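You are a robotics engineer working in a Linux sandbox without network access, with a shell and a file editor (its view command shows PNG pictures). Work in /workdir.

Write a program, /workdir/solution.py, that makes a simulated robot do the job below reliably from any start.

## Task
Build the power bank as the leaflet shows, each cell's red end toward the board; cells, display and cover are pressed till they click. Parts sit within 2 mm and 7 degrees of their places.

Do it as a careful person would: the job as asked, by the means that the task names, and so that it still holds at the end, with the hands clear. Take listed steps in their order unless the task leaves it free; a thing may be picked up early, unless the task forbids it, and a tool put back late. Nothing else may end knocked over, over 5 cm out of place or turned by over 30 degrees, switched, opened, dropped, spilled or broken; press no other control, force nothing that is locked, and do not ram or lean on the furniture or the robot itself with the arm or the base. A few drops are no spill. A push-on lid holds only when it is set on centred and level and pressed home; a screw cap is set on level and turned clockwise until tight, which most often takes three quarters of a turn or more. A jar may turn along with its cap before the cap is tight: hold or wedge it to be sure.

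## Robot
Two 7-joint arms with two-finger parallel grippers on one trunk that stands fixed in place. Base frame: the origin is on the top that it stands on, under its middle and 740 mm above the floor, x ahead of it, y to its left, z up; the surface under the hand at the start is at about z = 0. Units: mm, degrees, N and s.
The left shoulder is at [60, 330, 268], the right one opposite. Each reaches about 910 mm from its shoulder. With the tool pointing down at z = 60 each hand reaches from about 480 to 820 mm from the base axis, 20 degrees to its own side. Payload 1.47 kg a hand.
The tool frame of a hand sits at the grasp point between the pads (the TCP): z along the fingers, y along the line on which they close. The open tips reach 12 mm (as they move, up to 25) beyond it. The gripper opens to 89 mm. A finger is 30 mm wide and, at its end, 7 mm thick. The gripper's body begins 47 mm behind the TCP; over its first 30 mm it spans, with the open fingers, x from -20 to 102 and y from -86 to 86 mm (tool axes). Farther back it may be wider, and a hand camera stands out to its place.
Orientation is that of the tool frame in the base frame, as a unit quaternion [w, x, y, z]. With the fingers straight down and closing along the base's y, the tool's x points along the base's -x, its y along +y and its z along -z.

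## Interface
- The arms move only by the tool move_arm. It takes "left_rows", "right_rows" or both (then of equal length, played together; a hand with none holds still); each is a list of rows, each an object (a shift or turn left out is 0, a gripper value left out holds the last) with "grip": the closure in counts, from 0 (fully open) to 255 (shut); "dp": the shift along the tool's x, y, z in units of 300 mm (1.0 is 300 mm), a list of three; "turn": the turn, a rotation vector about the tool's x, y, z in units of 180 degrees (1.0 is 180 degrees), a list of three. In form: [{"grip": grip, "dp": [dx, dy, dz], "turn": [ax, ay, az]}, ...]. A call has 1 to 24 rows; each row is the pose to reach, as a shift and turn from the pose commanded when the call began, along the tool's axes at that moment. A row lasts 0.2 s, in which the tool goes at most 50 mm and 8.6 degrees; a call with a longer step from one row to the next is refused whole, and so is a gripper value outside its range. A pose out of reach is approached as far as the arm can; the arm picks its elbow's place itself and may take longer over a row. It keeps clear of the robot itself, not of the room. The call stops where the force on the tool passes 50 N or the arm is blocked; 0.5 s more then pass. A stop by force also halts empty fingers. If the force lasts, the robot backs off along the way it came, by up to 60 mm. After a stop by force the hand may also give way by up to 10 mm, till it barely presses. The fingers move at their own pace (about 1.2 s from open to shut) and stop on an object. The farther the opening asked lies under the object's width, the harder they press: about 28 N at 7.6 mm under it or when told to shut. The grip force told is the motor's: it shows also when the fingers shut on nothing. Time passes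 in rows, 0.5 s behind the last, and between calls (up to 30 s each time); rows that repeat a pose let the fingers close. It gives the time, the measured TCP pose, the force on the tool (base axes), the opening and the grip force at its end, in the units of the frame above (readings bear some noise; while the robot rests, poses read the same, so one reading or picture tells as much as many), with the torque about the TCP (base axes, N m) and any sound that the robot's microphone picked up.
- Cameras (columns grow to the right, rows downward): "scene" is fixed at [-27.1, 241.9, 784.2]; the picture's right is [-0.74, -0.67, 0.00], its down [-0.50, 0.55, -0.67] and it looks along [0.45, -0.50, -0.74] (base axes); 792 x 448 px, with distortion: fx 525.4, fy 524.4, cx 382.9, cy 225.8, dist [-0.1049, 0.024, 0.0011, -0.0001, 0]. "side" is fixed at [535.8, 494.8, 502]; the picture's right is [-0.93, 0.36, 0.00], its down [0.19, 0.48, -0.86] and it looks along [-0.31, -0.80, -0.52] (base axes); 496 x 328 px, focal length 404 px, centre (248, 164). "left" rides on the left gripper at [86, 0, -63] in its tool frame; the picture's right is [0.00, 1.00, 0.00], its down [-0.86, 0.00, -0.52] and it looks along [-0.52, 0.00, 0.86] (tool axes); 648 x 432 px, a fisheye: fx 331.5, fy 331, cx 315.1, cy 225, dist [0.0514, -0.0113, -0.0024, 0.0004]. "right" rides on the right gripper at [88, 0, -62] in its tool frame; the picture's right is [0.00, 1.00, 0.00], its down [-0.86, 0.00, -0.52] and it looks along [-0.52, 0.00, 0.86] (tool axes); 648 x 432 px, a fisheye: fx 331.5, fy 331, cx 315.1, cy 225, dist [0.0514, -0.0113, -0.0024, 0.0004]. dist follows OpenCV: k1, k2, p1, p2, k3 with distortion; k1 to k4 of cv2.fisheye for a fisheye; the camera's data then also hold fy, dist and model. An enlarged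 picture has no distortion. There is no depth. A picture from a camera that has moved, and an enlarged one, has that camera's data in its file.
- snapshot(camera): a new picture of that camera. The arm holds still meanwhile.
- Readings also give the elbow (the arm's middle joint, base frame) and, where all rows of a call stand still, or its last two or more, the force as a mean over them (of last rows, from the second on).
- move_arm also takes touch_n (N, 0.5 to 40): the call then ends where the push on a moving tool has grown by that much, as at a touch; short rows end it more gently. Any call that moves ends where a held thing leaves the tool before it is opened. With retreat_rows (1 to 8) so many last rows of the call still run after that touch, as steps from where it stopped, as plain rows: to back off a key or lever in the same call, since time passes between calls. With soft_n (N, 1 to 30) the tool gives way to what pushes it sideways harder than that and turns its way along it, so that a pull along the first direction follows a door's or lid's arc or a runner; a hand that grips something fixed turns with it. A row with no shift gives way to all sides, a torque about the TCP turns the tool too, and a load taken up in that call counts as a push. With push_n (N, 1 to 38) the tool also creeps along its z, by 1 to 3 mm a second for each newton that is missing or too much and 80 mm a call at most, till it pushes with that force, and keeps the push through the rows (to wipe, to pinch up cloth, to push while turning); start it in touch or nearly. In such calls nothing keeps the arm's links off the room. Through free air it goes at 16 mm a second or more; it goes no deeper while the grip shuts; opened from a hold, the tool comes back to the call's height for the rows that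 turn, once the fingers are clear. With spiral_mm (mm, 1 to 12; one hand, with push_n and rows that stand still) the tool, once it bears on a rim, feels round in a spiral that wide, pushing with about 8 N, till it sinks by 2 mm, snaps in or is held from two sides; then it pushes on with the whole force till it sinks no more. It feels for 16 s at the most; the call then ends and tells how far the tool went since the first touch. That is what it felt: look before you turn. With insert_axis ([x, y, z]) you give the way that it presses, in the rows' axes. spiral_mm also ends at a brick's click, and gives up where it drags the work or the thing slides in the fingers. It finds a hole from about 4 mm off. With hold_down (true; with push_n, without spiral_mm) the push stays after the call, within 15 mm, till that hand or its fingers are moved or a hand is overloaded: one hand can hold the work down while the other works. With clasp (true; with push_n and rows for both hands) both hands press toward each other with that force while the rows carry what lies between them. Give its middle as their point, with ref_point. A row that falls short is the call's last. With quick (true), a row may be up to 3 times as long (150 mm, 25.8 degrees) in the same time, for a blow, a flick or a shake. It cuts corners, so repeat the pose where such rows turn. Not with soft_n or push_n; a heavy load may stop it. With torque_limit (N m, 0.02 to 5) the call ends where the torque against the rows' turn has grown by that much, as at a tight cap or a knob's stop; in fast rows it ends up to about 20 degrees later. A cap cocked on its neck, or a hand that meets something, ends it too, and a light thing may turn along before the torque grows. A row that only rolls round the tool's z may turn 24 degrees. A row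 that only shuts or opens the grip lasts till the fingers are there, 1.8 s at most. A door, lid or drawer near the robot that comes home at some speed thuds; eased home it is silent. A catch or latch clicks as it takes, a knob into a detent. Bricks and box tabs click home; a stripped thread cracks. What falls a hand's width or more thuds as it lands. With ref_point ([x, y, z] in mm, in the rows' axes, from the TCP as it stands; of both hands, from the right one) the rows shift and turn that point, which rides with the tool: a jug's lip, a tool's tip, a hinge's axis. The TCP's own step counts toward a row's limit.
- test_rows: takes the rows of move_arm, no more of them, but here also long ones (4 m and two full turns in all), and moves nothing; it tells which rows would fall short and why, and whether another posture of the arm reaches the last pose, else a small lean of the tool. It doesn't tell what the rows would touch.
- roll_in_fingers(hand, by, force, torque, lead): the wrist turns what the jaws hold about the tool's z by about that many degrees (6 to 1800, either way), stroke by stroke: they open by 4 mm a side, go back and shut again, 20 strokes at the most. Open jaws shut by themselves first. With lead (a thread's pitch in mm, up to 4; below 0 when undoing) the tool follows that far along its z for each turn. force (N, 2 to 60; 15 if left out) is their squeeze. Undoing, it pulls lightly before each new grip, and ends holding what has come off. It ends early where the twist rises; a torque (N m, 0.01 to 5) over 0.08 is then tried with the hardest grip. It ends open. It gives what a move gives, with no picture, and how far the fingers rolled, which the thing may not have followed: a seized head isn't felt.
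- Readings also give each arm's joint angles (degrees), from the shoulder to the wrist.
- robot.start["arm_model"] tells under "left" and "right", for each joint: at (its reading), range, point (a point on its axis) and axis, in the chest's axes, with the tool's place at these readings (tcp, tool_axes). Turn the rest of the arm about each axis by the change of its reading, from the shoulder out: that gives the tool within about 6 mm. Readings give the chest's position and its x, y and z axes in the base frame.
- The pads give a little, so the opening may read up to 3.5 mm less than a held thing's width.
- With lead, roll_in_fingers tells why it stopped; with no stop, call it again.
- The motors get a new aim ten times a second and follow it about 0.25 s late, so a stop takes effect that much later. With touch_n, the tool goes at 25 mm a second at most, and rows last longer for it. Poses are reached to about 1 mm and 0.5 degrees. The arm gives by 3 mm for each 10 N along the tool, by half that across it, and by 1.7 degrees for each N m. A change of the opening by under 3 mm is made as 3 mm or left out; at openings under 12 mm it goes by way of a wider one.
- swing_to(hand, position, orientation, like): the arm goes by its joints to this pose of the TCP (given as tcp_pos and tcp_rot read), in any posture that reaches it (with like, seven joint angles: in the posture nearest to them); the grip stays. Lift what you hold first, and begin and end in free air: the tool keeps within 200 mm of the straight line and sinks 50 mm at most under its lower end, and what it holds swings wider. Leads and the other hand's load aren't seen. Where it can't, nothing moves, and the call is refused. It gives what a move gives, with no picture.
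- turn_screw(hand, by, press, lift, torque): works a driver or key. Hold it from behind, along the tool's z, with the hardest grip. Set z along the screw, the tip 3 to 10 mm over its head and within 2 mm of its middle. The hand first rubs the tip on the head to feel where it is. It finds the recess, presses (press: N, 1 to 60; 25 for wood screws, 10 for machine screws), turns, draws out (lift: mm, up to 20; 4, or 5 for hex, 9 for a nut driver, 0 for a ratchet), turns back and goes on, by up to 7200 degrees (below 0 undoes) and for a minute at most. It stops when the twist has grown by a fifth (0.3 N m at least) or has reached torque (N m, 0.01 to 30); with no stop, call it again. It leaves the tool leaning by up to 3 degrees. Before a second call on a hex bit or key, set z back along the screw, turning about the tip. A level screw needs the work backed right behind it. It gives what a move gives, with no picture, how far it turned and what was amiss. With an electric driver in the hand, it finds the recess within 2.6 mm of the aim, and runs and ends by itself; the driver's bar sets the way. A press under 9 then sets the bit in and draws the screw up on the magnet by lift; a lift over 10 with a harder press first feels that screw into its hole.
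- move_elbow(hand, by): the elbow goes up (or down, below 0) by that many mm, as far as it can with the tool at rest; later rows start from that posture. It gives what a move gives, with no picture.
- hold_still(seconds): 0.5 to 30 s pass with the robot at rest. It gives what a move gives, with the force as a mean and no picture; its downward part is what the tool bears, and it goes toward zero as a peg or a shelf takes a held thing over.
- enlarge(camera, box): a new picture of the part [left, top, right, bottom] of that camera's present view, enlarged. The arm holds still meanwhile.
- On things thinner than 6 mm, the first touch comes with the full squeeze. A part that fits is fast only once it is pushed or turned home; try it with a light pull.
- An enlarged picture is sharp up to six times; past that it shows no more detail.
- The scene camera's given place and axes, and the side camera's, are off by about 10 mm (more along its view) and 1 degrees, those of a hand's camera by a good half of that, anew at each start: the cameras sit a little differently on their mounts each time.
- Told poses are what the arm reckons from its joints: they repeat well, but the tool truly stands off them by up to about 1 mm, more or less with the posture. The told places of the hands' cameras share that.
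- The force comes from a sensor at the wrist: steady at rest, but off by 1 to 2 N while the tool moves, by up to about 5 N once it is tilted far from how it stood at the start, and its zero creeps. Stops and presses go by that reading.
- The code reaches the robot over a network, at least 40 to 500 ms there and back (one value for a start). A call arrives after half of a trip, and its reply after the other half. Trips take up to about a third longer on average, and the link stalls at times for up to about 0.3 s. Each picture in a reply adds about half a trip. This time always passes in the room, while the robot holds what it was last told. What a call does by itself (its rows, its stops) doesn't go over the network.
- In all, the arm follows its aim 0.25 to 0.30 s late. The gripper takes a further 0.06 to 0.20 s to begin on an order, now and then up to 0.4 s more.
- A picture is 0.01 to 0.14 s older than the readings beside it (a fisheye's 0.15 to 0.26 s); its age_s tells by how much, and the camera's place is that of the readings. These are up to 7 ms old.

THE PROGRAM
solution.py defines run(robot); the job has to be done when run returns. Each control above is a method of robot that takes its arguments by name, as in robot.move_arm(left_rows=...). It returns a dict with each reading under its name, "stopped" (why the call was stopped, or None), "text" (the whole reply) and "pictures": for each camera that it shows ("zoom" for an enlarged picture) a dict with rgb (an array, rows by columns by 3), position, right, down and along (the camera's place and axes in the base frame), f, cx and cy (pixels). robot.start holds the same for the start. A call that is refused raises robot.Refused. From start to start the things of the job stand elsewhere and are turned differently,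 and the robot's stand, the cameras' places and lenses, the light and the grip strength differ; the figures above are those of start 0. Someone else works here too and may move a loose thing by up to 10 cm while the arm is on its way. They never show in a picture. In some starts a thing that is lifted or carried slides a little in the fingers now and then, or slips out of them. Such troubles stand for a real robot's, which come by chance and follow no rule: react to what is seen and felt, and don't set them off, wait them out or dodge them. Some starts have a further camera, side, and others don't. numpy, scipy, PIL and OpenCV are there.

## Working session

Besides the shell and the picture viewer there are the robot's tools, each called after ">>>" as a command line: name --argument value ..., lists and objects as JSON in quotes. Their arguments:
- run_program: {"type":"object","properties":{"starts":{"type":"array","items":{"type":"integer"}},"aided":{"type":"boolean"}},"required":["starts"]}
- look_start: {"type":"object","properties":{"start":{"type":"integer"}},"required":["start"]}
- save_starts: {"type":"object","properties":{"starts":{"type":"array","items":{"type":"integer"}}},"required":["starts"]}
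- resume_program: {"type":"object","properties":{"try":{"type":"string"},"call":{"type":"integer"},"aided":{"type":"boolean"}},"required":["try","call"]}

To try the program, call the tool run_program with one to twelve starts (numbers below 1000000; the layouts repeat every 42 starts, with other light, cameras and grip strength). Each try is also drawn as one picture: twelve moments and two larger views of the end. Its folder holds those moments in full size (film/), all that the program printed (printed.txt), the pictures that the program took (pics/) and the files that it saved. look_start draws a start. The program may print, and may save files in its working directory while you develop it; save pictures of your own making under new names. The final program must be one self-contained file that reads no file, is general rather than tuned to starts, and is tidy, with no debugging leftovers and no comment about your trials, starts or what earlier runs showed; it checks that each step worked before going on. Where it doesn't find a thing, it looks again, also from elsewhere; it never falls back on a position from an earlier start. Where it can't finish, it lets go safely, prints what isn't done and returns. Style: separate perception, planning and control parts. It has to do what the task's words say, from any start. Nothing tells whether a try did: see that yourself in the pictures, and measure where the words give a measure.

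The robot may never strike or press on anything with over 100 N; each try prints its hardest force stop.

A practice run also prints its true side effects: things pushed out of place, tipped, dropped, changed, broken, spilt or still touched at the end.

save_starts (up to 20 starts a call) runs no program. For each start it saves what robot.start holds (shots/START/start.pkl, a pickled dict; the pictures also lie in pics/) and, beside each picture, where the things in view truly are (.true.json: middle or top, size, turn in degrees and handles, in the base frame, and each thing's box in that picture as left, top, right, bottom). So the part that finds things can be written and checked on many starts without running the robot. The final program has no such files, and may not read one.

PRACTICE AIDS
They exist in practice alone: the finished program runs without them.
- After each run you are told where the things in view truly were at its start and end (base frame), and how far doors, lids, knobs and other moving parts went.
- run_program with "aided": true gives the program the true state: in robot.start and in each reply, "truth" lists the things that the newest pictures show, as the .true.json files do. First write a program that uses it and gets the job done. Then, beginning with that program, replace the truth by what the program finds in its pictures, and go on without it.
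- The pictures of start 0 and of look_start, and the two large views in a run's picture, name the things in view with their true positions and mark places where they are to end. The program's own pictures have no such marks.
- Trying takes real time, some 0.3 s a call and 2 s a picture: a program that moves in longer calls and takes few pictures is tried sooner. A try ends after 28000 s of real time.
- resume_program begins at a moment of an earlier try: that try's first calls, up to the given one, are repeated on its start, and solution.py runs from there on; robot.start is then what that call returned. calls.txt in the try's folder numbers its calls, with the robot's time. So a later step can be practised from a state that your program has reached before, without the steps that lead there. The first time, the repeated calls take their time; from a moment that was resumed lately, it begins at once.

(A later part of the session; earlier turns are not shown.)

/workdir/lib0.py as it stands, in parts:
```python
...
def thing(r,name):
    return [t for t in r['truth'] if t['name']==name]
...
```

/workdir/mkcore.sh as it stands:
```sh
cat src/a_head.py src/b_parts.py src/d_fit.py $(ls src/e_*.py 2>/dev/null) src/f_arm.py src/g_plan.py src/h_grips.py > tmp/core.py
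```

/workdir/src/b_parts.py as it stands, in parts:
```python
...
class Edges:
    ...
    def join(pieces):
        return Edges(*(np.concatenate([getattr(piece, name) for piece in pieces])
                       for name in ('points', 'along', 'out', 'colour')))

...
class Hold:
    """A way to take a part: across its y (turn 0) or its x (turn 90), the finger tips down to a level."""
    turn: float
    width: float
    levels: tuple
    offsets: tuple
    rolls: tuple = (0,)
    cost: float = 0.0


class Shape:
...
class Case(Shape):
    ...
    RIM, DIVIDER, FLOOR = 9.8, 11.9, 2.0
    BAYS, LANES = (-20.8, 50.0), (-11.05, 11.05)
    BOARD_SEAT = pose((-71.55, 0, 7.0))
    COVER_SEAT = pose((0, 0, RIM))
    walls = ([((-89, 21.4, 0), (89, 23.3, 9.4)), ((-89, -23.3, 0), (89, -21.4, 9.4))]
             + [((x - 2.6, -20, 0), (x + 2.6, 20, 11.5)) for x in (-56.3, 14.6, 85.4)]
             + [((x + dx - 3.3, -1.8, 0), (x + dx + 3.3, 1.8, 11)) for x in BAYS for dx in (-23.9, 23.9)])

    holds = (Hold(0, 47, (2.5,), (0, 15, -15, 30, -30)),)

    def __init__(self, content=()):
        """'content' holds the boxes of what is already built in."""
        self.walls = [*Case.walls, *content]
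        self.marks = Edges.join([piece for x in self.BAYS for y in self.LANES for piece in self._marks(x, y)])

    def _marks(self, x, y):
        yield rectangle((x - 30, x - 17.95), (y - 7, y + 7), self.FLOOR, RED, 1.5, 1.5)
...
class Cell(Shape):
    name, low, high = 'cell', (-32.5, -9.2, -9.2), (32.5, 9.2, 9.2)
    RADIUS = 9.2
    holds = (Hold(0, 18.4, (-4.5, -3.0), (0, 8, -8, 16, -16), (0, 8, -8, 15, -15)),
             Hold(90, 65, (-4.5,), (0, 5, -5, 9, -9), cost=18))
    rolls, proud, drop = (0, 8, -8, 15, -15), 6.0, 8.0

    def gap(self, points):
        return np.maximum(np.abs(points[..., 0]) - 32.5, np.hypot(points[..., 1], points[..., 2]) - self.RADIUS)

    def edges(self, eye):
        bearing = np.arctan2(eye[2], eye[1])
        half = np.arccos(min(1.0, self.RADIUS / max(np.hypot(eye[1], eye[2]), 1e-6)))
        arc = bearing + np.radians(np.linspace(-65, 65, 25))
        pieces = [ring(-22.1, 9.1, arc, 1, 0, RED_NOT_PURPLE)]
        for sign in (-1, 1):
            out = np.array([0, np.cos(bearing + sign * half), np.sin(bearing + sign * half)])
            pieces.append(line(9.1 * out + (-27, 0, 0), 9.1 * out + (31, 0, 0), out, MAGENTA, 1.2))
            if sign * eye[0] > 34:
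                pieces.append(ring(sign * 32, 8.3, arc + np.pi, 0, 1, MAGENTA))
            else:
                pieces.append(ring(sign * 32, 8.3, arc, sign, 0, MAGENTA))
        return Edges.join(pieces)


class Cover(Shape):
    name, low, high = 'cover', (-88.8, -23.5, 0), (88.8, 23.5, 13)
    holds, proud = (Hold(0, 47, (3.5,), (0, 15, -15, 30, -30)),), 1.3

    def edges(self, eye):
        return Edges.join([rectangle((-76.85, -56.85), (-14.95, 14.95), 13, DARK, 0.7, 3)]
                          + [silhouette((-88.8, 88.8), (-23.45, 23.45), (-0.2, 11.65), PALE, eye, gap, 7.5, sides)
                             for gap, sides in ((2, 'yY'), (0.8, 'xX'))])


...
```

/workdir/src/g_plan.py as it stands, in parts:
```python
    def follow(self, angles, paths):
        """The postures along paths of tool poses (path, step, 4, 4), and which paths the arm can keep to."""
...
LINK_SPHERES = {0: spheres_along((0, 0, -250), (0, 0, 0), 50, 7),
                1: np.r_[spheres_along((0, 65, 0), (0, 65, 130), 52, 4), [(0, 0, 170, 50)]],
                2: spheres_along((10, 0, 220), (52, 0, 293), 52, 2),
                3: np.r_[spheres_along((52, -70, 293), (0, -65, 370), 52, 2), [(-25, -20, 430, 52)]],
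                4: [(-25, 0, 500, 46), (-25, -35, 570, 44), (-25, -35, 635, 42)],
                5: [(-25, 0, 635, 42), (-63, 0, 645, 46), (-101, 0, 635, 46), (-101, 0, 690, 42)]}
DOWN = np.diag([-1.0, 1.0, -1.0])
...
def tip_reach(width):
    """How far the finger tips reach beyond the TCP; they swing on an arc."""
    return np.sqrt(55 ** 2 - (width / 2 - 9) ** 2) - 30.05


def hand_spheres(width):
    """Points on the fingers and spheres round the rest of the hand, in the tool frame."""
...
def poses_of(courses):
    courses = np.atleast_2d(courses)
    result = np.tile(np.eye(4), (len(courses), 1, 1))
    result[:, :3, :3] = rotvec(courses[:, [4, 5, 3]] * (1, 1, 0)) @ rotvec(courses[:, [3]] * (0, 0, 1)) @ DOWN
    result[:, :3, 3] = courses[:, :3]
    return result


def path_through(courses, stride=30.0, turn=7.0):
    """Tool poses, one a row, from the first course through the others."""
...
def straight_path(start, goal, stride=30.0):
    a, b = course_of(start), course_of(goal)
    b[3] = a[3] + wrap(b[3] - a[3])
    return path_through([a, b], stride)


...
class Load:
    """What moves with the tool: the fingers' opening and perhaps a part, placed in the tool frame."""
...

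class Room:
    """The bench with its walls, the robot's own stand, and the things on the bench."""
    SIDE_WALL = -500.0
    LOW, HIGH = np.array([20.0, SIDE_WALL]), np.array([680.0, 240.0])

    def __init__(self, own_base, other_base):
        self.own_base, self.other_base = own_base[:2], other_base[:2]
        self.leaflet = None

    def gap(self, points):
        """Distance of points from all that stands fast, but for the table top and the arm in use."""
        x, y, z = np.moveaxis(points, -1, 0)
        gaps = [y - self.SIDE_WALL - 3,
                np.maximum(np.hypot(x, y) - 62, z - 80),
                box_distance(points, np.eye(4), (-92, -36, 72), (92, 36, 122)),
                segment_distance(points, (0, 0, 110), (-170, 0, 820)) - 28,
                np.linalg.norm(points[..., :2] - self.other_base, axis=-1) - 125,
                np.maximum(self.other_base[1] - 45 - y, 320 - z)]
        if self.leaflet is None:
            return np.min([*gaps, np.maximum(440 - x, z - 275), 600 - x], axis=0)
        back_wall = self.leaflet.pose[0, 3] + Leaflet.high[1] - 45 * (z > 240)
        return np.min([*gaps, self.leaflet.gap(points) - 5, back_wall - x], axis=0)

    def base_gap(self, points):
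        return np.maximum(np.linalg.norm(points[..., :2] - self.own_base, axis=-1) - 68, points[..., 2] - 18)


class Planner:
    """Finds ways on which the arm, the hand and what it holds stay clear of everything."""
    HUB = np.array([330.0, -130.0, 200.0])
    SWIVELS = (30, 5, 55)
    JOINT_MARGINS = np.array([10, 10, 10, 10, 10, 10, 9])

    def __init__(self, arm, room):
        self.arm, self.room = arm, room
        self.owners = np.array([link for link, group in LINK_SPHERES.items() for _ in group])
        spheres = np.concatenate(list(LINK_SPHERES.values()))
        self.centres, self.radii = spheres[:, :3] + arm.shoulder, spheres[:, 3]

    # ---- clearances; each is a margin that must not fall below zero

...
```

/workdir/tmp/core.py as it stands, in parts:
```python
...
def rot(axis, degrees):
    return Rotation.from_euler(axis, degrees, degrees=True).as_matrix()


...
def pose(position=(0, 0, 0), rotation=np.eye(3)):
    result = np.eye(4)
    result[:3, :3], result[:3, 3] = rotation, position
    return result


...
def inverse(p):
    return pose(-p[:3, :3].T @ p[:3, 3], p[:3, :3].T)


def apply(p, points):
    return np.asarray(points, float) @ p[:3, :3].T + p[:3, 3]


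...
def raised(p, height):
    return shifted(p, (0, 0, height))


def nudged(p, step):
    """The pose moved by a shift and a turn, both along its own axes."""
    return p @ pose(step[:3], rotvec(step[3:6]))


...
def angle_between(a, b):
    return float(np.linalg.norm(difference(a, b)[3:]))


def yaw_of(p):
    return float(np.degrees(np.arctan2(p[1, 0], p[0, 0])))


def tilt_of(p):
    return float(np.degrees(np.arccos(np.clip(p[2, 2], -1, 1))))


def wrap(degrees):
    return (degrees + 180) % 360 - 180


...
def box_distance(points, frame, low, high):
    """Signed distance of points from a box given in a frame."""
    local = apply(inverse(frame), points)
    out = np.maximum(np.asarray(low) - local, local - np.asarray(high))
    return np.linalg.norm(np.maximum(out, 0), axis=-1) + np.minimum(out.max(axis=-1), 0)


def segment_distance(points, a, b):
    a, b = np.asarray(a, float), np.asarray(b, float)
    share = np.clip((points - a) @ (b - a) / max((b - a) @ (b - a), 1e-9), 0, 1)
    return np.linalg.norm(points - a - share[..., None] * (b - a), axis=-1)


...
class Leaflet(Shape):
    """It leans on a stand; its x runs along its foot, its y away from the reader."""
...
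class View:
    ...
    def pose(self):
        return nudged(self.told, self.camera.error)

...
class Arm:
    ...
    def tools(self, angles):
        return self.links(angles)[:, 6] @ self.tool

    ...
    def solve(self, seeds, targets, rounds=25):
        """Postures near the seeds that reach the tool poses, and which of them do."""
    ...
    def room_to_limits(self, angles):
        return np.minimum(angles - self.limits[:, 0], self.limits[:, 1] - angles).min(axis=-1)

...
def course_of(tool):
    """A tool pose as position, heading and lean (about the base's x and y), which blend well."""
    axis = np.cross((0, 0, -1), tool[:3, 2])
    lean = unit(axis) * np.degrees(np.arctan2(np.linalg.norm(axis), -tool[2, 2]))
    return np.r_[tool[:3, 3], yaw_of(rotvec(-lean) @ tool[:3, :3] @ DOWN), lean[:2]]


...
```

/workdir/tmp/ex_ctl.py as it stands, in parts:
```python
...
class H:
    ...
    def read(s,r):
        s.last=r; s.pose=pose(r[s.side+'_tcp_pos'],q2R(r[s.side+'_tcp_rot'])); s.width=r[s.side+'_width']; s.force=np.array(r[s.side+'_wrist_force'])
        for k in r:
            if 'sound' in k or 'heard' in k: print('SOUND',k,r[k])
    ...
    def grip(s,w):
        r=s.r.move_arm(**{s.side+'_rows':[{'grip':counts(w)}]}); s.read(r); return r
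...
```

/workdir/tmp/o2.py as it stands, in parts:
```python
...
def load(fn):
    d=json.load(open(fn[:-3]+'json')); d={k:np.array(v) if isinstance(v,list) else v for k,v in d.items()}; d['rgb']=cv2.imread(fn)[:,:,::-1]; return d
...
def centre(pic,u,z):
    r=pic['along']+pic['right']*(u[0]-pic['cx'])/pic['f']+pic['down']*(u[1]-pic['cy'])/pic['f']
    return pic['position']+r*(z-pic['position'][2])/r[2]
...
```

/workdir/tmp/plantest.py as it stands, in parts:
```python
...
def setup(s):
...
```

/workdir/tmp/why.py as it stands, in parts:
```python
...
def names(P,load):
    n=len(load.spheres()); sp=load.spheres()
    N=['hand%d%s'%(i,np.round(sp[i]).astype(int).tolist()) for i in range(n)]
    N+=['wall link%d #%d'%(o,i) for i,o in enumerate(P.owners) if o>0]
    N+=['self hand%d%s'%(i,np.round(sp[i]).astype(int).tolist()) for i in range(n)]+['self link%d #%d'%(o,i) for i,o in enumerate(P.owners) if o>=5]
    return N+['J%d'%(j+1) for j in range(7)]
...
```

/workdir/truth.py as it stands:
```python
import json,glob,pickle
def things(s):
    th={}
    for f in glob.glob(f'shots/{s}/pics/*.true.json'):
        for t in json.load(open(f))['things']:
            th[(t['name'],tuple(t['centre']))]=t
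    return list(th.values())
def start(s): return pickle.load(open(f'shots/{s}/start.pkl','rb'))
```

```bash
cd /workdir && python3 - <<'EOF'
import sys; sys.path.insert(0,'tmp')
from core import *
from truth import *
np.set_printoptions(precision=0,suppress=True,linewidth=200)
for s in range(32):
    d=start(s); o=[]
    for side in('left','right'):
        q=d[side+'_tcp_rot']; p=pose(d[side+'_tcp_pos'],Rotation.from_quat([*q[1:],q[0]]).as_matrix())
        o+=[course_of(p),np.array(d[side+'_joint angles'])]
    print(s,*o)
print(start(0).keys())
EOF
grep -n "limit\|short" runs/01[4-7]*/printed.txt | head -20; cat runs/014_start23/printed.txt | head -40
```

```text
0 [388. -43. 291.   0.   0.   0.] [  44.    4.    5.  102.   -0.   74. -131.] [ 299. -354.  245.   -0.    0.    0.] [-59. -65.  36. 151.  32.  89. 138.]
1 [462. -31. 322.  -0.   0.   0.] [  31.   13.   12.   86.   -3.   82. -136.] [ 281. -368.  242.   -0.   -0.   -0.] [-53. -63.  30. 154.  26.  86. 140.]
2 [462. -17. 347.  -0.   0.   0.] [  31.   11.   11.   84.   -2.   85. -138.] [ 345. -308.  334.    0.   -0.    0.] [-46. -48.  32. 131.  23.  92. 157.]
3 [389. -47. 284.   0.   0.   0.] [  44.    4.    5.  103.   -0.   73. -131.] [ 405. -361.  295.    0.    0.    0.] [-55. -35.  38. 130.  21.  80. 154.]
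4 [502. -20. 269.  -0.   0.   0.] [  20.   18.   22.   88.   -7.   75. -137.] [ 416. -334.  259.    0.    0.    0.] [-58. -36.  47. 133.  26.  75. 155.]
5 [457.  75. 256.   0.   0.   0.] [  26.   -1.    6.  113.    0.   68. -147.] [ 432. -397.  308.    0.    0.    0.] [-60. -28.  40. 123.  18.  79. 153.]
6 [552. -15. 243.   0.   0.   0.] [  20.   27.   21.   80.  -10.   75. -139.] [ 279. -369.  278.    0.    0.   -0.] [-56. -63.  28. 148.  25.  92. 138.]
7 [512.  -5. 252.  -0.   0.   0.] [  18.   18.   22.   91.   -7.   72. -139.] [ 373. -401.  347.    0.    0.    0.] [-57. -37.  30. 125.  18.  88. 148.]
8 [461. -37. 217.  -0.   0.   0.] [  31.   15.   12.  100.   -3.   65. -135.] [ 288. -362.  342.    0.    0.    0.] [-67. -62.  29. 135.  26. 103. 134.]
9 [521. -20. 264.   0.   0.   0.] [  20.   22.   21.   84.   -8.   76. -138.] [ 386. -369.  290.    0.    0.    0.] [-55. -39.  37. 133.  22.  80. 151.]
10 [462.  29. 313.   0.   0.   0.] [  28.    4.    9.   98.   -1.   78. -143.] [ 306. -348.  263.   -0.   -0.   -0.] [-60. -64.  36. 147.  32.  91. 139.]
11 [460. -56. 218.   0.   0.   0.] [  36.   17.    9.   97.   -3.   66. -134.] [ 336. -368.  348.    0.    0.    0.] [-52. -46.  27. 130.  19.  93. 149.]
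12 [389. -49. 314.   0.   0.   0.] [  44.    4.    6.   98.   -0.   78. -131.] [ 355. -375.  346.    0.    0.    0.] [-51. -42.  28. 128.  18.  90. 151.]
13 [562.  17. 261.  -0.   0.  -0.] [  11.   26.   28.   80.  -12.   77. -141.] [ 377. -379.  313.   -0.    0.    0.] [-48. -37.  29. 131.  17.  83. 154.]
14 [459. -61. 241.  -0.   0.   0.] [  28.   17.   19.   94.   -6.   70. -132.] [ 320. -336.  299.    0.   -0.   -0.] [-65. -63.  37. 139.  33.  97. 138.]
15 [390.  35. 279.   0.   0.   0.] [  40.   -7.    1.  116.    0.   71. -138.] [ 402. -318.  294.    0.    0.    0.] [-50. -37.  40. 130.  23.  81. 159.]
16 [387. -60. 336.   0.   0.   0.] [  46.    6.    5.   92.   -0.   82. -130.] [ 254. -387.  283.   -0.    0.    0.] [-58. -66.  24. 149.  22.  94. 134.]
17 [513.  19. 240.  -0.   0.   0.] [  11.   16.   27.   96.   -8.   69. -140.] [ 435. -299.  301.    0.    0.    0.] [-91. -67.  55. 120.  51. 105. 137.]
18 [388.  51. 293.   0.   0.   0.] [  32.   -9.    7.  116.    1.   73. -141.] [ 456. -404.  326.    0.    0.    0.] [-61. -21.  42. 116.  14.  80. 157.]
19 [460. -50. 217.  -0.   0.   0.] [  32.   17.   13.   98.   -4.   66. -134.] [ 348. -405.  328.   -0.    0.   -0.] [-51. -40.  25. 131.  16.  86. 148.]
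20 [501. -18. 293.   0.   0.   0.] [  26.   17.   15.   85.   -4.   78. -139.] [ 296. -355.  333.    0.    0.    0.] [-67. -62.  31. 135.  28. 102. 135.]
21 [386. -65. 287.  -0.   0.   0.] [  46.    6.    5.   99.   -1.   74. -129.] [ 296. -357.  331.   -0.    0.   -0.] [-67. -63.  31. 136.  28. 102. 134.]
22 [461.  36. 346.  -0.   0.   0.] [  28.    4.    9.   93.   -1.   83. -143.] [ 300. -352.  265.   -0.   -0.    0.] [-60. -64.  35. 147.  31.  92. 138.]
23 [390.  40. 298.   0.   0.  -0.] [  40.   -8.    1.  114.    0.   74. -139.] [ 410. -325.  324.    0.   -0.    0.] [-53. -36.  40. 124.  22.  85. 159.]
24 [462. -33. 267.  -0.   0.   0.] [  36.   13.    7.   95.   -2.   72. -137.] [ 290. -361.  326.    0.    0.    0.] [-56. -59.  26. 138.  23.  97. 141.]
25 [522.  45. 340.   0.   0.   0.] [   6.   15.   31.   82.   -8.   85. -143.] [ 414. -359.  308.    0.    0.    0.] [-56. -34.  40. 126.  21.  81. 155.]
26 [463. -21. 323.   0.  -0.  -0.] [  31.   11.   11.   88.   -2.   81. -137.] [ 406. -411.  346.   -0.    0.    0.] [-61. -31.  36. 120.  17.  86. 149.]
27 [463.  -9. 317.   0.   0.  -0.] [  25.   10.   17.   91.   -3.   80. -138.] [ 362. -371.  320.    0.   -0.   -0.] [-48. -40.  28. 132.  18.  85. 153.]
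28 [460. -53. 238.   0.   0.   0.] [  33.   16.   12.   95.   -4.   69. -134.] [ 378. -409.  328.   -0.    0.    0.] [-94. -58.  47. 124.  39. 101. 124.]
29 [387. -60. 317.   0.   0.   0.] [  45.    6.    5.   95.   -1.   79. -130.] [ 297. -405.  285.   -0.    0.   -0.] [-60. -55.  27. 144.  22.  88. 136.]
30 [457.  71. 261.   0.   0.   0.] [  26.   -0.    7.  112.    0.   68. -147.] [ 426. -313.  283.    0.    0.    0.] [-90. -67.  56. 124.  51. 102. 135.]
31 [523.  18. 296.  -0.  -0.  -0.] [  13.   17.   26.   86.   -8.   79. -141.] [ 413. -338.  257.   -0.    0.    0.] [-54. -34.  44. 134.  24.  74. 157.]
dict_keys(['stopped', 'text', 'clock', 'left_tcp_pos', 'left_tcp_rot', 'left_wrist_force', 'left_torque', 'left_width', 'left_finger_force', 'left_joint angles', 'left_elbow', 'right_tcp_pos', 'right_tcp_rot', 'right_wrist_force', 'right_torque', 'right_width', 'right_finger_force', 'right_joint angles', 'right_elbow', 'chest position', 'chest axes', 'pictures', 'arm_model'])
runs/014_start23/printed.txt:8:[ 170. -330.   40.] {'stopped': None, 'right hand would fall short': 'row 1 (row 1: joint 2, 4 at its end (1 is at the shoulder); short by 65.0 mm and 0.0 degrees; no clear posture reaches the last pose from here; it does with the tool turned by [0.0, 15.0, 0.0] degrees about the base axes)'}
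runs/014_start23/printed.txt:10:swing [640, -100, 60] [ True] [  1.  44.  27.  87. -22.  55.  35.] [  1.  31.  27.  97. -15.  54.  32.] 3.3s stopped (right hand): the force on the tool passed its limit at 50 N (the readings are from after the stop); the commanded pose is now the measured one
runs/014_start23/printed.txt:11:   | ['stops so far: 1, the hardest at 50 N', 'stopped (right hand): the force on the tool passed its limit at 50 N (the readings are from after the stop); the commanded pose is now the measured one']
runs/014_start23/printed.txt:12:swing [400, -490, 100] [ True] [-33.  -6.   7. 147.   1.  39. -26.] [-23.   4.  12. 133.  -4.  43. -10.] 1.9s stopped (right hand): the force on the tool passed its limit at 50 N (the readings are from after the stop); the commanded pose is now the measured one
runs/014_start23/printed.txt:13:   | ['stops so far: 2, the hardest at 50 N', 'stopped (right hand): the force on the tool passed its limit at 50 N (the readings are from after the stop); the commanded pose is now the measured one']
swing [250, 680, 250] [ True] [-61. -14.  -1. 128.  -0.  66.  -1.] [-57. -14.  -4. 128.  -1.  66.  -1.] 4.4s None
   | []
swing [400, -150, 200] [ True] [ -7. -17.  33. 137.  11.  58.  19.] [ -7. -17.  33. 137.  11.  58.  19.] 8.5s None
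   | []
[ 640. -100.   60.] {'stopped': None, 'every row is in reach': ''}
[ 400. -490.   60.] {'stopped': None, 'every row is in reach': ''}
[ 90. -50.  40.] {'stopped': None, 'every row is in reach': ''}
[ 170. -330.   40.] {'stopped': None, 'right hand would fall short': 'row 1 (row 1: joint 2, 4 at its end (1 is at the shoulder); short by 65.0 mm and 0.0 degrees; no clear posture reaches the last pose from here; it does with the tool turned by [0.0, 15.0, 0.0] degrees about the base axes)'}
[ 400. -150.  -20.] {'stopped': None, 'every row is in reach': ''}
swing [640, -100, 60] [ True] [  1.  44.  27.  87. -22.  55.  35.] [  1.  31.  27.  97. -15.  54.  32.] 3.3s stopped (right hand): the force on the tool passed its limit at 50 N (the readings are from after the stop); the commanded pose is now the measured one
   | ['stops so far: 1, the hardest at 50 N', 'stopped (right hand): the force on the tool passed its limit at 50 N (the readings are from after the stop); the commanded pose is now the measured one']
swing [400, -490, 100] [ True] [-33.  -6.   7. 147.   1.  39. -26.] [-23.   4.  12. 133.  -4.  43. -10.] 1.9s stopped (right hand): the force on the tool passed its limit at 50 N (the readings are from after the stop); the commanded pose is now the measured one
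   | ['stops so far: 2, the hardest at 50 N', 'stopped (right hand): the force on the tool passed its limit at 50 N (the readings are from after the stop); the commanded pose is now the measured one']
swing [300, -150, 200] [ True] [ 62. -35. -23. 151. -15.  63.  50.] [ 29. -24.  -4. 146.  -8.  56.  30.] 3.0s stopped (right hand): the arm was blocked (forearm on something outside); the commanded pose is now the measured one
   | ['the right forearm leant on something, up to 112 N', 'hardest press of base, trunk or arm so far: 62 N', 'stops so far: 3, the hardest at 50 N', 'stopped (right hand): the arm was blocked (forearm on something outside); the commanded pose is now the measured one']
swing [400, -150, 200] [ True] [ -7. -17.  33. 137.  11.  58.  19.] [ -8. -17.  34. 136.  11.  58.  19.] 1.7s None
   | ['hardest press of base, trunk or arm so far: 62 N', 'stops so far: 3, the hardest at 50 N']
swing [400, -150, 200] [ True] [ -7. -17.  33. 137.  11.  58. 169.] [ -7. -17.  33. 137.  11.  58. 169.] 4.0s None
   | ['hardest press of base, trunk or arm so far: 62 N', 'stops so far: 3, the hardest at 50 N']
swing [400, -150, 200] [ True] [  -7.  -17.   33.  137.   11.   58. -161.] [  -2.  -16.   28.  137.    9.   58. -160.] 7.3s None
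   | ['hardest press of base, trunk or arm so far: 62 N', 'stops so far: 3, the hardest at 50 N']
```

```bash
cd /workdir && python3 - <<'EOF'
import re
s=open('src/g_plan.py').read()
i=s.index('class Room:'); 
head=s[:i]
new='''class Room:
    """The bench with its walls, the robot's own stand, the resting arm and the leaflet."""
    SIDE_WALL = -500.0
    LOW, HIGH = np.array([20.0, SIDE_WALL]), np.array([680.0, 240.0])

    def __init__(self, own_base, other_base):
        self.own_base, self.other_base = own_base[:2], other_base[:2]
        self.leaflet = None

    def gap(self, points):
        """Distance of points from all that stands fast, but for the table top and the arm in use."""
        x, y, z = np.moveaxis(points, -1, 0)
        gaps = [y - self.SIDE_WALL - 3,
                np.maximum(np.hypot(x, y) - 62, z - 80),
                box_distance(points, np.eye(4), (-92, -36, 72), (92, 36, 122)),
                segment_distance(points, (0, 0, 110), (-170, 0, 820)) - 28,
                np.linalg.norm(points[..., :2] - self.other_base, axis=-1) - 125,
                np.maximum(self.other_base[1] - 45 - y, 320 - z)]
        if self.leaflet is None:
            return np.min([*gaps, np.maximum(415 - x, 415 - x + (z - 10) * 0.73) * 0.8, 575 - x], axis=0)
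        back_wall = self.leaflet.pose[0, 3] + Leaflet.high[1] - 45 * (z > 240)
        return np.min([*gaps, self.leaflet.gap(points) - 4, back_wall - x], axis=0)

    def base_gap(self, points):
        return np.maximum(np.linalg.norm(points[..., :2] - self.own_base, axis=-1) - 68, points[..., 2] - 18)


@dataclass
class Move:
    """One move of a plan: through free air, or straight."""
    goal: np.ndarray
    load: Load
    things: tuple = ()
    free: bool = False


class Planner:
    """Finds ways on which the arm, the hand and what it holds stay clear of everything."""
    HUB = np.array([330.0, -170.0, 200.0])
    VIAS = ((330, -150), (360, -280), (270, -120))
    SWIVELS = (10, -25, 45, -60, 80)
    JOINT_MARGIN = 4.0

    def __init__(self, arm, room):
        self.arm, self.room = arm, room
        self.owners = np.array([link for link, group in LINK_SPHERES.items() for _ in group])
        spheres = np.concatenate(list(LINK_SPHERES.values()))
        self.centres, self.radii = spheres[:, :3] + arm.shoulder, spheres[:, 3]

    # ---- clearances; each is a margin that must not fall below zero

    def hand_margins(self, tools, load, things):
        """Margins of the hand's spheres at tool poses (..., 4, 4), and their places."""
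        spheres = load.spheres()
        points = spheres[:, :3] @ np.swapaxes(tools[..., :3, :3], -1, -2) + tools[..., None, :3, 3]
        gaps = np.minimum(self.room.gap(points), self.room.base_gap(points))
        hand = np.arange(len(spheres)) < len(hand_spheres(load.width))
        low = hand & (points[..., 2] - spheres[:, 3] < 60)
        if low.any():
            near = points[low]
            gaps[low] = np.min([gaps[low], near[:, 2] - 1.2, *(thing.gap(near) - 0.8 for thing in things)], axis=0)
        return gaps - spheres[:, 3] + 8 * ~hand, points

    def margins(self, postures, load, things):
        """Margins of the hand, the links and the joints in postures (n, 7)."""
        links = self.arm.links(postures)
        hand, points = self.hand_margins(links[:, 6] @ self.arm.tool, load, things)
        moved = links[:, self.owners]
        centres = np.einsum('nsab,sb->nsa', moved[..., :3, :3], self.centres) + moved[..., :3, 3]
        inner, outer = self.owners <= 1, self.owners >= 5
        walls = (self.room.gap(centres) - self.radii - np.where(self.owners <= 3, 18, 8))[:, self.owners > 0]
        ends = np.concatenate([points, centres[:, outer]], axis=1)
        sizes = np.r_[load.spheres()[:, 3], self.radii[outer]]
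        own = np.min([np.linalg.norm(ends - centre[:, None], axis=-1) - radius for centre, radius
                      in zip(centres[:, inner].swapaxes(0, 1), self.radii[inner])], axis=0) - sizes - 12
        joints = np.minimum(postures - self.arm.limits[:, 0], self.arm.limits[:, 1] - postures)
        return np.concatenate([hand, walls, own, joints - self.JOINT_MARGIN], axis=1)

    def first_clear(self, angles, paths, load, things=(), slack=0.0):
        """The first of the paths that is clear and the posture at its end, or None.

        A margin that is short already at the start must not grow shorter."""
        length = max(map(len, paths))
        postures, kept = self.arm.follow(angles, np.array([p[np.minimum(np.arange(length), len(p) - 1)]
                                                           for p in paths]))
        kept &= self.arm.room_to_limits(postures).min(axis=1) > 0
        for path, along in zip(itertools.compress(paths, kept), postures[kept]):
            margins = self.margins(along[:len(path)], load, things)
            if np.all(margins >= np.minimum(margins[0] - 0.5, 0) - slack):
                return path, along[-1]
        return None

    # ---- ways through free air

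    def lifted(self, tool, load, height):
        spheres = load.spheres()
        lowest = np.min(apply(tool, spheres[:, :3])[:, 2] - spheres[:, 3])
        return course_of(raised(tool, max(0.0, height - lowest)))

    def way(self, angles, start, goal, load, things, slack=0.0):
        """A clear path to the goal: up, across (straight or by the middle of the bench), down."""
        height = max([32.0, *(thing.top + 9 for thing in things)])
        begin, end = course_of(start), course_of(goal)
        a, b = self.lifted(start, load, height), self.lifted(goal, load, height)
        short = wrap(b[3] - a[3])
        direct, detours = [], [[] for _ in self.VIAS]
        for turn in (short, short - np.copysign(360, short)):
            b[3] = end[3] = a[3] + turn
            direct.append([begin, a, b.copy(), end.copy()])
            for paths, via in zip(detours, self.VIAS):
                for turned, leaned in itertools.product(((0.5, 0.5), (0, 1), (1, 1), (0, 0)), (0, 1)):
                    middle = [np.r_[via, max(a[2], b[2]), a[3] + share * turn, leaned * near[4:]]
                              for share, near in zip(turned, (a, b))]
                    paths.append([begin, a, *middle, b.copy(), end.copy()])
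        for group in (direct, *detours):
            paths = [self.kept_high(path_through(courses), load, height, start, goal) for courses in group]
            found = self.first_clear(angles, paths, load, things, slack)
            if found:
                return found
        return None

    @staticmethod
    def kept_high(path, load, height, start, goal):
        """The path raised wherever a turn of the hand would dip its load, but for over its two ends."""
        spheres = load.spheres()
        lowest = np.min(path[:, 2, :3] @ spheres[:, :3].T + path[:, 2, 3:] - spheres[:, 3], axis=1)
        away = np.min([np.abs(path - end)[:, :2].max(axis=(1, 2)) for end in (start, goal)], axis=0) > 1e-3
        path[:, 2, 3] += away * np.maximum(height - lowest, 0)
        return path

    def path_for(self, angles, start, move, slack=0.0):
        if move.free:
            return self.way(angles, start, move.goal, move.load, move.things, slack)
        return self.first_clear(angles, [straight_path(start, move.goal, 12.0)], move.load, move.things, slack)

    def rehearse(self, angles, start, moves):
        """Whether the arm can make these moves, one after the other, from a posture."""
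        for move in moves:
            found = self.path_for(angles, start, move)
            if found is None:
                return False
            angles, start = found[1], move.goal
        return True

    # ---- postures

    def seeds(self, tools, swivel):
        """Rough postures for tool poses, with the elbow swung round by so much."""
        away = tools[:, :3, 3] - self.arm.shoulder
        bearing = np.degrees(np.arctan2(away[:, 1], away[:, 0]))
        heading = np.degrees(np.arctan2(-tools[:, 1, 0], -tools[:, 0, 0]))
        angles = np.tile([0.0, 0, swivel, 130, 0, 50, 0], (len(tools), 1))
        angles[:, 0], angles[:, 6] = bearing - swivel, wrap(180 + bearing - heading)
        return angles * self.arm.signs

    def reachable(self, tools, load):
        """For each tool pose and swivel: whether a clear posture reaches it."""
        result = np.zeros((len(tools), len(self.SWIVELS)), bool)
        for index, swivel in enumerate(self.SWIVELS):
            angles, reached = self.arm.solve(self.seeds(tools, swivel), tools)
            result[:, index] = reached & (self.margins(angles, load, ()).min(axis=1) >= 0)
        return result

    def hub(self):
        """The tool pose at which the arm changes its posture, and the postures that it may take there."""
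        bearing = np.degrees(np.arctan2(*(self.HUB - self.arm.shoulder)[1::-1]))
        tool = poses_of(np.r_[self.HUB, 180 + bearing, 0, 0])
        return tool[0], [self.arm.solve(self.seeds(tool, swivel), tool)[0][0] for swivel in self.SWIVELS]
'''
open('src/g_plan.py','w').write(head+new)
EOF
cat > tmp/hubs.py <<'EOF'
import sys; sys.path.insert(0,'.'); sys.path.insert(0,'tmp')
from why import *
for s in (0,16):
  d,P,T=setup(s); L=Load(60); N=names(P,L)
  tool,Q=P.hub()
  for q in Q:
    m=P.margins(q[None],L,())[0]; w=[i for i,n in enumerate(N) if n.startswith('wall')]
    print(q.round(),N[m.argmin()],m.min().round(),m[w].min().round())
EOF
sh mkcore.sh; python3 tmp/hubs.py
```

```text
[ 20. -30.  10. 149.   5.  61.  -5.] wall link3 #14 9.0 9.0
[ 57. -32. -24. 149. -14.  62.  12.] wall link3 #14 -66.0 -66.0
[-13. -38.  39. 148.  25.  66. -22.] J4 29.0 103.0
[ 82. -42. -45. 147. -31.  69.  27.] wall link3 #14 -120.0 -120.0
[-21. -43.  45. 147.  31.  69. -28.] J4 30.0 134.0
[ 20. -30.  10. 149.   5.  61.  -5.] wall link3 #14 9.0 9.0
[ 57. -32. -24. 149. -14.  62.  12.] wall link3 #14 -66.0 -66.0
[-13. -38.  39. 148.  25.  66. -22.] J4 29.0 103.0
[ 82. -42. -45. 147. -31.  69.  27.] wall link3 #14 -120.0 -120.0
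[-21. -43.  46. 147.  31.  69. -28.] J4 30.0 135.0
```

```bash
cd /workdir && sed -i 's/HUB = np.array(\[330.0, -170.0, 200.0\])/HUB = np.array([335.0, -50.0, 150.0])/; s/SWIVELS = (10, -25, 45, -60, 80)/SWIVELS = (15, -20, 50, -55, 85)/' src/g_plan.py && sh mkcore.sh && python3 tmp/hubs.py
cat > src/h_grips.py <<'EOF'


@dataclass
class Grip:
    """A tool pose that takes a part, and where the part then is in the tool frame."""
    hold: Hold
    tool: np.ndarray
    place: np.ndarray
    opening: float
    cost: float

    @property
    def hover(self):
        return nudged(self.tool, (0, 0, -55, 0, 0, 0))


def all_grips(thing):
    """Every grip of a thing, the plainest first."""
    grips = []
    for hold in thing.shape.holds:
        back = pose((0, 0, -tip_reach(hold.width)))
        for pitch, flip in itertools.product(np.arange(-hold.pitch, hold.pitch + 1, 10), (0, 180)):
            lean, across = rot('y', pitch), rot('z', hold.turn)
            rotation = across @ lean @ rot('z', flip) @ DOWN
            # A leaning finger holds with its lower corner, which therefore comes near the middle.
            corner = 15 * np.sign(pitch) * (max(0.0, 1 - abs(pitch) / 40) * np.eye(3)[0] - lean[:, 0])
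            sink = min(0.07 * abs(pitch), 2.4) * (thing.shape.low[2] < 0)
            for roll in hold.rolls:
                part = thing.pose @ pose(rotation=rot('x', roll))
                for (rank, level), offset in itertools.product(enumerate(hold.levels), hold.offsets):
                    tool = pose(across @ (corner + (offset, 0, level - sink)), rotation) @ back
                    cost = hold.cost + 0.4 * abs(offset - hold.offsets[0]) + 0.6 * abs(pitch) + abs(roll) + 5 * rank
                    grips += [Grip(hold, part @ tool, inverse(tool), hold.width + 2 * play, cost + extra)
                              for play, extra in ((5.5, 0), (2.7, 7))]
    return sorted(grips, key=lambda grip: grip.cost)


def clear_grips(planner, thing, others):
    """The grips for which the hand has room and which the arm reaches."""
    grips, result = all_grips(thing), []
    for opening in {grip.opening for grip in grips}:
        group, load = [grip for grip in grips if grip.opening == opening], Load(opening)
        margins = planner.hand_margins(np.array([grip.tool for grip in group]), load, others)[0]
        group = list(itertools.compress(group, margins.min(axis=1) >= 0))
        if group:
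            reached = planner.reachable(np.array([grip.tool for grip in group]), load).any(axis=1)
            result += itertools.compress(group, reached)
    return sorted(result, key=lambda grip: grip.cost)


def release_width(width):
    return width + 4.5


def releases(planner, load, seat, things):
    """Tool poses from which the held part can be let go onto its seat, each with the fall that is left."""
    shape, found = load.shape, []
    falls = np.arange(0, shape.drop + 0.1, 0.5)
    for roll in shape.rolls:
        tools = np.array([seat @ pose((0, 0, shape.proud + fall), rot('x', roll)) @ inverse(load.place)
                          for fall in falls])
        clear = planner.hand_margins(tools, Load(release_width(load.width)), things)[0].min(axis=1) >= 0
        if clear.any():
            found.append((falls[clear][0] + 0.17 * abs(roll), tools[clear][0], falls[clear][0]))
    return [entry[1:] for entry in sorted(found, key=lambda entry: entry[0])]


def pick_moves(thing, grip, others):
    empty, held = Load(grip.opening), Load(grip.hold.width, thing.shape, grip.place)
    return [Move(grip.hover, empty, (thing, *others), free=True), Move(grip.tool, empty, others),
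            Move(grip.hover, held, others)]


def place_moves(load, release, others):
    return [Move(raised(release, 40), load, others, free=True), Move(release, load, others)]


def press_poses(point, heading):
    """Tool poses that put the shut finger tips on a point given as a pose, the least turned first."""
    return [point @ pose(rotation=rot('z', heading - yaw_of(point) + turn) @ DOWN) @ pose((0, 0, -tip_reach(0)))
            for turn in (0, 30, -30, 60, -60, 90, -90, 135, -135, 180)]
EOF
python3 - <<'EOF'
s=open('src/b_parts.py').read()
s=s.replace("""    rolls: tuple = (0,)
    cost: float = 0.0
""","""    rolls: tuple = (0,)
    pitch: float = 30
    cost: float = 0.0
""")
s=s.replace("""(0, 8, -8, 16, -16), (0, 8, -8, 15, -15)),
             Hold(90, 65, (-4.5,), (0, 5, -5, 9, -9), cost=18))""","""(0, 8, -8, 16, -16), (0, 8, -8, 15, -15), 50),
             Hold(90, 65, (-4.5,), (0, 5, -5, 9, -9), pitch=50, cost=18))""")
open('src/b_parts.py','w').write(s)
EOF
cat > tmp/picktest.py <<'EOF'
import sys; sys.path.insert(0,'.'); sys.path.insert(0,'tmp')
from why import *
for s in map(int,sys.argv[1:]):
    d,P,T=setup(s); allt=[t for k,v in T.items() if k!='leaflet' for t in v]; out=[]; t0=time.time()
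    tool,Q=P.hub()
    for th in T['cell']+T['cover']:
        others=tuple(t for t in allt if t is not th); G=clear_grips(P,th,others); res=None; n=0; seen=[]
        for g in G:
            if any(angle_between(g.tool,o)<1 for o in seen): continue
            seen.append(g.tool); n+=1
            for hi in np.flatnonzero(P.reachable(g.tool[None],Load(g.opening))[0]):
                if P.rehearse(Q[hi],tool,pick_moves(th,g,others)+[Move(tool,Load(g.hold.width,th.shape,g.place),others,True)]): res=(hi,g.cost,g.hold.turn,180-tilt_of(g.tool),n); break
            if res or n>12: break
        out.append('%s:%s'%(th.shape.name[:3],('h%d c%.0f t%d l%.0f n%d'%res) if res else 'NONE(%d,%d)%s y%d'%(len(G),n,np.round(th.pose[:2,3]),yaw_of(th.pose))))
    print(s,'%.0fs'%(time.time()-t0),' | '.join(out),flush=True)
EOF
sh mkcore.sh; export OMP_NUM_THREADS=1; (python3 tmp/picktest.py $(seq 0 15) > tmp/p1.txt &  python3 tmp/picktest.py $(seq 16 31) > tmp/p2.txt; wait); cat tmp/p1.txt tmp/p2.txt
```

```text
[ 30.  -9.  15. 140.   3.  49.  -2.] J4 37.0 62.0
[ 66.  -9. -20. 140.  -4.  49.   3.] J4 37.0 44.0
[ -5. -13.  49. 140.  13.  50. -10.] J4 37.0 90.0
[101. -14. -54. 140. -15.  50.  12.] wall link3 #14 16.0 16.0
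[-28. -26.  70. 138.  30.  55. -24.] J4 39.0 134.0
[ 30.  -9.  15. 140.   3.  49.  -2.] J4 37.0 62.0
[ 66.  -9. -20. 140.  -4.  49.   3.] J4 37.0 44.0
[ -5. -13.  49. 140.  13.  50. -10.] J4 37.0 90.0
[101. -14. -54. 140. -15.  50.  12.] wall link3 #14 16.0 16.0
[-28. -26.  71. 138.  31.  55. -24.] J4 39.0 134.0
0 5s cel:h1 c0 t0 l0 n2 | cel:h2 c12 t0 l20 n1 | cel:h4 c20 t0 l13 n2 | cel:h0 c0 t0 l0 n1 | cov:h0 c0 t0 l0 n1
1 9s cel:h2 c31 t0 l31 n5 | cel:h0 c0 t0 l0 n1 | cel:h1 c0 t0 l0 n2 | cel:h0 c0 t0 l0 n1 | cov:h0 c0 t0 l0 n2
2 6s cel:h0 c0 t0 l0 n1 | cel:h2 c0 t0 l0 n1 | cel:h4 c6 t0 l10 n1 | cel:h0 c12 t0 l20 n1 | cov:h0 c0 t0 l0 n1
3 5s cel:h0 c0 t0 l0 n1 | cel:h0 c0 t0 l0 n1 | cel:h2 c0 t0 l0 n1 | cel:h0 c0 t0 l0 n1 | cov:h2 c6 t0 l10 n1
4 6s cel:h0 c0 t0 l0 n1 | cel:h0 c0 t0 l0 n1 | cel:h2 c0 t0 l0 n1 | cel:h0 c5 t0 l0 n1 | cov:h0 c0 t0 l0 n1
5 5s cel:h0 c0 t0 l0 n1 | cel:h2 c59 t90 l50 n1 | cel:h4 c8 t0 l8 n2 | cel:h0 c6 t0 l10 n4 | cov:h2 c0 t0 l0 n1
6 6s cel:h2 c6 t0 l10 n1 | cel:h1 c12 t0 l20 n4 | cel:h1 c0 t0 l0 n2 | cel:h0 c0 t0 l0 n1 | cov:h0 c0 t0 l0 n1
7 6s cel:h0 c6 t0 l10 n1 | cel:h0 c18 t0 l30 n1 | cel:h0 c0 t0 l0 n1 | cel:h0 c0 t0 l0 n1 | cov:h0 c0 t0 l0 n1
8 5s cel:h2 c0 t0 l0 n1 | cel:h0 c20 t90 l0 n1 | cel:h4 c8 t0 l8 n2 | cel:h0 c0 t0 l0 n1 | cov:h0 c0 t0 l0 n1
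9 10s cel:h0 c0 t0 l0 n1 | cel:h2 c0 t0 l0 n2 | cel:h0 c36 t90 l30 n11 | cel:h0 c8 t0 l8 n1 | cov:h0 c0 t0 l0 n1
10 6s cel:h4 c0 t0 l0 n1 | cel:h4 c0 t0 l0 n1 | cel:h0 c0 t0 l0 n1 | cel:h2 c0 t0 l0 n1 | cov:h2 c0 t0 l0 n1
11 4s cel:h0 c0 t0 l0 n1 | cel:h0 c0 t0 l0 n1 | cel:h2 c0 t0 l0 n1 | cel:h2 c6 t0 l10 n1 | cov:h0 c0 t0 l0 n1
12 5s cel:h4 c30 t0 l15 n4 | cel:h2 c0 t0 l0 n1 | cel:h1 c3 t0 l0 n2 | cel:h4 c6 t0 l10 n1 | cov:h0 c0 t0 l0 n1
13 4s cel:h3 c22 t90 l0 n1 | cel:h0 c0 t0 l0 n1 | cel:h0 c0 t0 l0 n1 | cel:h2 c27 t0 l15 n2 | cov:h0 c0 t0 l0 n1
14 7s cel:h0 c0 t0 l0 n1 | cel:h0 c0 t0 l0 n1 | cel:h0 c18 t0 l30 n1 | cel:h2 c0 t0 l0 n1 | cov:h0 c0 t0 l0 n1
15 6s cel:h2 c6 t0 l10 n1 | cel:h0 c0 t0 l0 n1 | cel:h0 c0 t0 l0 n1 | cel:h1 c18 t0 l30 n7 | cov:h0 c0 t0 l0 n1
16 6s cel:h2 c12 t0 l20 n1 | cel:h2 c26 t90 l10 n1 | cel:h0 c6 t0 l10 n1 | cel:h0 c0 t0 l0 n1 | cov:h0 c0 t0 l0 n1
17 5s cel:h0 c0 t0 l0 n1 | cel:h0 c12 t0 l20 n1 | cel:h4 c11 t0 l8 n1 | cel:NONE(16,2)[ 557. -402.] y80 | cov:h0 c0 t0 l0 n1
18 5s cel:h0 c0 t0 l0 n1 | cel:h2 c24 t90 l10 n1 | cel:h4 c0 t0 l0 n1 | cel:h0 c0 t0 l0 n1 | cov:h0 c0 t0 l0 n1
19 5s cel:h1 c0 t0 l0 n1 | cel:h4 c6 t0 l10 n1 | cel:h0 c18 t0 l30 n1 | cel:h2 c6 t0 l0 n1 | cov:h0 c0 t0 l0 n1
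20 7s cel:h2 c0 t0 l0 n1 | cel:h0 c12 t0 l20 n1 | cel:h0 c0 t0 l0 n1 | cel:h0 c0 t0 l0 n1 | cov:h0 c0 t0 l0 n1
21 5s cel:h4 c8 t0 l8 n1 | cel:h1 c12 t0 l20 n4 | cel:h0 c0 t0 l0 n1 | cel:h0 c6 t0 l10 n1 | cov:h0 c0 t0 l0 n1
22 7s cel:h1 c6 t0 l10 n2 | cel:h4 c27 t0 l15 n2 | cel:h4 c0 t0 l0 n1 | cel:h2 c14 t0 l8 n6 | cov:h0 c0 t0 l0 n1
23 6s cel:h0 c0 t0 l0 n1 | cel:h4 c3 t0 l0 n1 | cel:h2 c0 t0 l0 n1 | cel:h1 c6 t0 l10 n4 | cov:h0 c0 t0 l0 n1
24 5s cel:h0 c0 t0 l0 n1 | cel:h4 c15 t0 l20 n1 | cel:h0 c6 t0 l10 n2 | cel:h2 c0 t0 l0 n1 | cov:h0 c0 t0 l0 n1
25 5s cel:h1 c12 t0 l10 n3 | cel:h2 c8 t0 l8 n2 | cel:h4 c0 t0 l0 n1 | cel:h4 c9 t0 l10 n1 | cov:h0 c0 t0 l0 n1
26 4s cel:h0 c0 t0 l0 n1 | cel:NONE(0,0)[ 371. -484.] y13 | cel:h4 c12 t0 l20 n1 | cel:h0 c0 t0 l0 n1 | cov:h0 c0 t0 l0 n1
27 5s cel:h0 c0 t0 l0 n1 | cel:h4 c8 t0 l8 n1 | cel:h2 c0 t0 l0 n1 | cel:h1 c6 t0 l10 n3 | cov:h0 c0 t0 l0 n1
28 6s cel:h1 c20 t0 l13 n5 | cel:h0 c0 t0 l0 n1 | cel:h2 c8 t0 l8 n3 | cel:h4 c6 t0 l10 n1 | cov:h0 c0 t0 l0 n1
29 4s cel:h0 c0 t0 l0 n1 | cel:h4 c6 t0 l10 n1 | cel:h2 c6 t0 l10 n2 | cel:h1 c0 t0 l0 n1 | cov:h0 c0 t0 l0 n1
30 5s cel:h0 c0 t0 l0 n1 | cel:h0 c0 t0 l0 n1 | cel:h0 c0 t0 l0 n1 | cel:h0 c18 t0 l30 n1 | cov:h0 c0 t0 l0 n1
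31 5s cel:h0 c0 t0 l0 n1 | cel:h4 c15 t0 l20 n1 | cel:h1 c6 t0 l0 n1 | cel:h2 c0 t0 l0 n1 | cov:NONE(0,0)[ 364. -437.] y170
```

```bash
cd /workdir && python3 - <<'EOF'
s=open('src/b_parts.py').read()
s=s.replace('''    """A way to take a part: across its y (turn 0) or its x (turn 90), the finger tips down to a level."""''',
'''    """A way to take a part: across its y (turn 0) or its x (turn 90), the finger tips down to a level.

    The hand may be offset along the part, rolled and skewed against it, and pitched by up to so much."""''')
s=s.replace("""    rolls: tuple = (0,)
    pitch: float = 30
""","""    rolls: tuple = (0,)
    skews: tuple = (0,)
    pitch: float = 30
""")
s=s.replace("""(0, 8, -8, 16, -16), (0, 8, -8, 15, -15), 50),
             Hold(90, 65, (-4.5,), (0, 5, -5, 9, -9), pitch=50, cost=18))""","""(0, 8, -8, 16, -16, 23, -23), (0, 8, -8, 15, -15), pitch=50),
             Hold(90, 65, (-4.5,), (0, 5, -5, 9, -9, 12, -12, 14, -14), skews=(0, 12, -12), pitch=50, cost=18))""")
s=s.replace("holds, proud = (Hold(0, 47, (3.5,), (0, 15, -15, 30, -30)),), 1.3","holds, proud = (Hold(0, 47, (3.5, 4.5), (0, 15, -15, 30, -30, 50, -50, 68, -68), (0, 5, -5)),), 1.3")
s=s.replace("holds = (Hold(0, 47, (2.5,), (0, 15, -15, 30, -30)),)","holds = (Hold(0, 47, (2.5,), (0, 15, -15, 30, -30, 50, -50, 68, -68)),)")
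open('src/b_parts.py','w').write(s)
s=open('src/h_grips.py').read()
i=s.index('def all_grips'); j=s.index('def release_width')
s=s[:i]+'''def all_grips(thing):
    """Every grip of a thing, the plainest first."""
    grips = []
    for hold in thing.shape.holds:
        back, across = pose((0, 0, -tip_reach(hold.width))), rot('z', hold.turn)
        askew = [(thing.pose @ pose(rotation=rot('x', roll) @ rot('z', skew)),
                  abs(roll) * (1 if roll in thing.shape.rolls else 5) + 2 * abs(skew), abs(skew) / 12)
                 for roll in hold.rolls for skew in hold.skews]
        for pitch, flip in itertools.product(np.arange(-hold.pitch, hold.pitch + 1, 10), (0, 180)):
            lean = rot('y', pitch)
            rotation = across @ lean @ rot('z', flip) @ DOWN
            # A leaning finger holds with its lower corner, which therefore comes near the middle.
            corner = 15 * np.sign(pitch) * (max(0.0, 1 - abs(pitch) / 40) * np.eye(3)[0] - lean[:, 0])
            sink = min(0.07 * abs(pitch), 2.4) * (thing.shape.low[2] < 0)
            for (rank, level), offset in itertools.product(enumerate(hold.levels), hold.offsets):
                tool = pose(across @ (corner + (offset, 0, level - sink)), rotation) @ back
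                cost = hold.cost + 0.4 * abs(offset - hold.offsets[0]) + 0.6 * abs(pitch) + 5 * rank
                place = inverse(tool)
                grips += [Grip(hold, part @ tool, place, hold.width + 2 * (play + wider), cost + more + tight)
                          for part, more, wider in askew for play, tight in ((5.5, 0), (2.7, 7))]
    return sorted(grips, key=lambda grip: grip.cost)


def clear_grips(planner, thing, others):
    """The grips for which the hand has room, the plainest first, each with the swivels that reach it."""
    grips = all_grips(thing)
    for first in range(0, len(grips), 120):
        batch, found = grips[first:first + 120], []
        for opening in {grip.opening for grip in batch}:
            group, load = [grip for grip in batch if grip.opening == opening], Load(opening)
            margins = planner.hand_margins(np.array([grip.tool for grip in group]), load, others)[0]
            group = list(itertools.compress(group, margins.min(axis=1) >= 0))
            if group:
                found += zip(group, planner.reachable(np.array([grip.tool for grip in group]), load))
        yield from sorted((entry for entry in found if entry[1].any()), key=lambda entry: entry[0].cost)


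'''+s[j:]
open('src/h_grips.py','w').write(s)
s=open('src/g_plan.py').read()
s=s.replace("VIAS = ((330, -150), (360, -280), (270, -120))","VIAS = ((330, -150), (360, -280), (270, -120), (420, -400))")
open('src/g_plan.py','w').write(s)
s=open('tmp/picktest.py').read()
s=s.replace("for g in G:","for g,sw in G:").replace("np.flatnonzero(P.reachable(g.tool[None],Load(g.opening))[0])","np.flatnonzero(sw)").replace("len(G)","0")
open('tmp/picktest.py','w').write(s)
EOF
sh mkcore.sh; export OMP_NUM_THREADS=1; python3 tmp/picktest.py 17 26 31 5 9 13
```

```text
17 2s cel:h0 c0 t0 l0 n1 | cel:h0 c12 t0 l20 n1 | cel:h4 c11 t0 l8 n1 | cel:NONE(0,2)[ 557. -402.] y80 | cov:h0 c0 t0 l0 n1
26 2s cel:h0 c0 t0 l0 n1 | cel:h4 c70 t90 l40 n2 | cel:h4 c12 t0 l20 n1 | cel:h0 c0 t0 l0 n1 | cov:h0 c0 t0 l0 n1
31 2s cel:h0 c0 t0 l0 n1 | cel:h4 c15 t0 l20 n1 | cel:h1 c6 t0 l0 n1 | cel:h2 c0 t0 l0 n1 | cov:h4 c51 t0 l11 n1
5 4s cel:h0 c0 t0 l0 n1 | cel:h2 c59 t90 l50 n1 | cel:h4 c8 t0 l8 n2 | cel:h0 c6 t0 l10 n4 | cov:h2 c0 t0 l0 n1
9 10s cel:h0 c0 t0 l0 n1 | cel:h2 c0 t0 l0 n2 | cel:h4 c36 t90 l20 n12 | cel:h0 c8 t0 l8 n1 | cov:h0 c0 t0 l0 n1
13 1s cel:h3 c22 t90 l0 n1 | cel:h0 c0 t0 l0 n1 | cel:h0 c0 t0 l0 n1 | cel:h1 c23 t0 l13 n1 | cov:h0 c0 t0 l0 n1
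```

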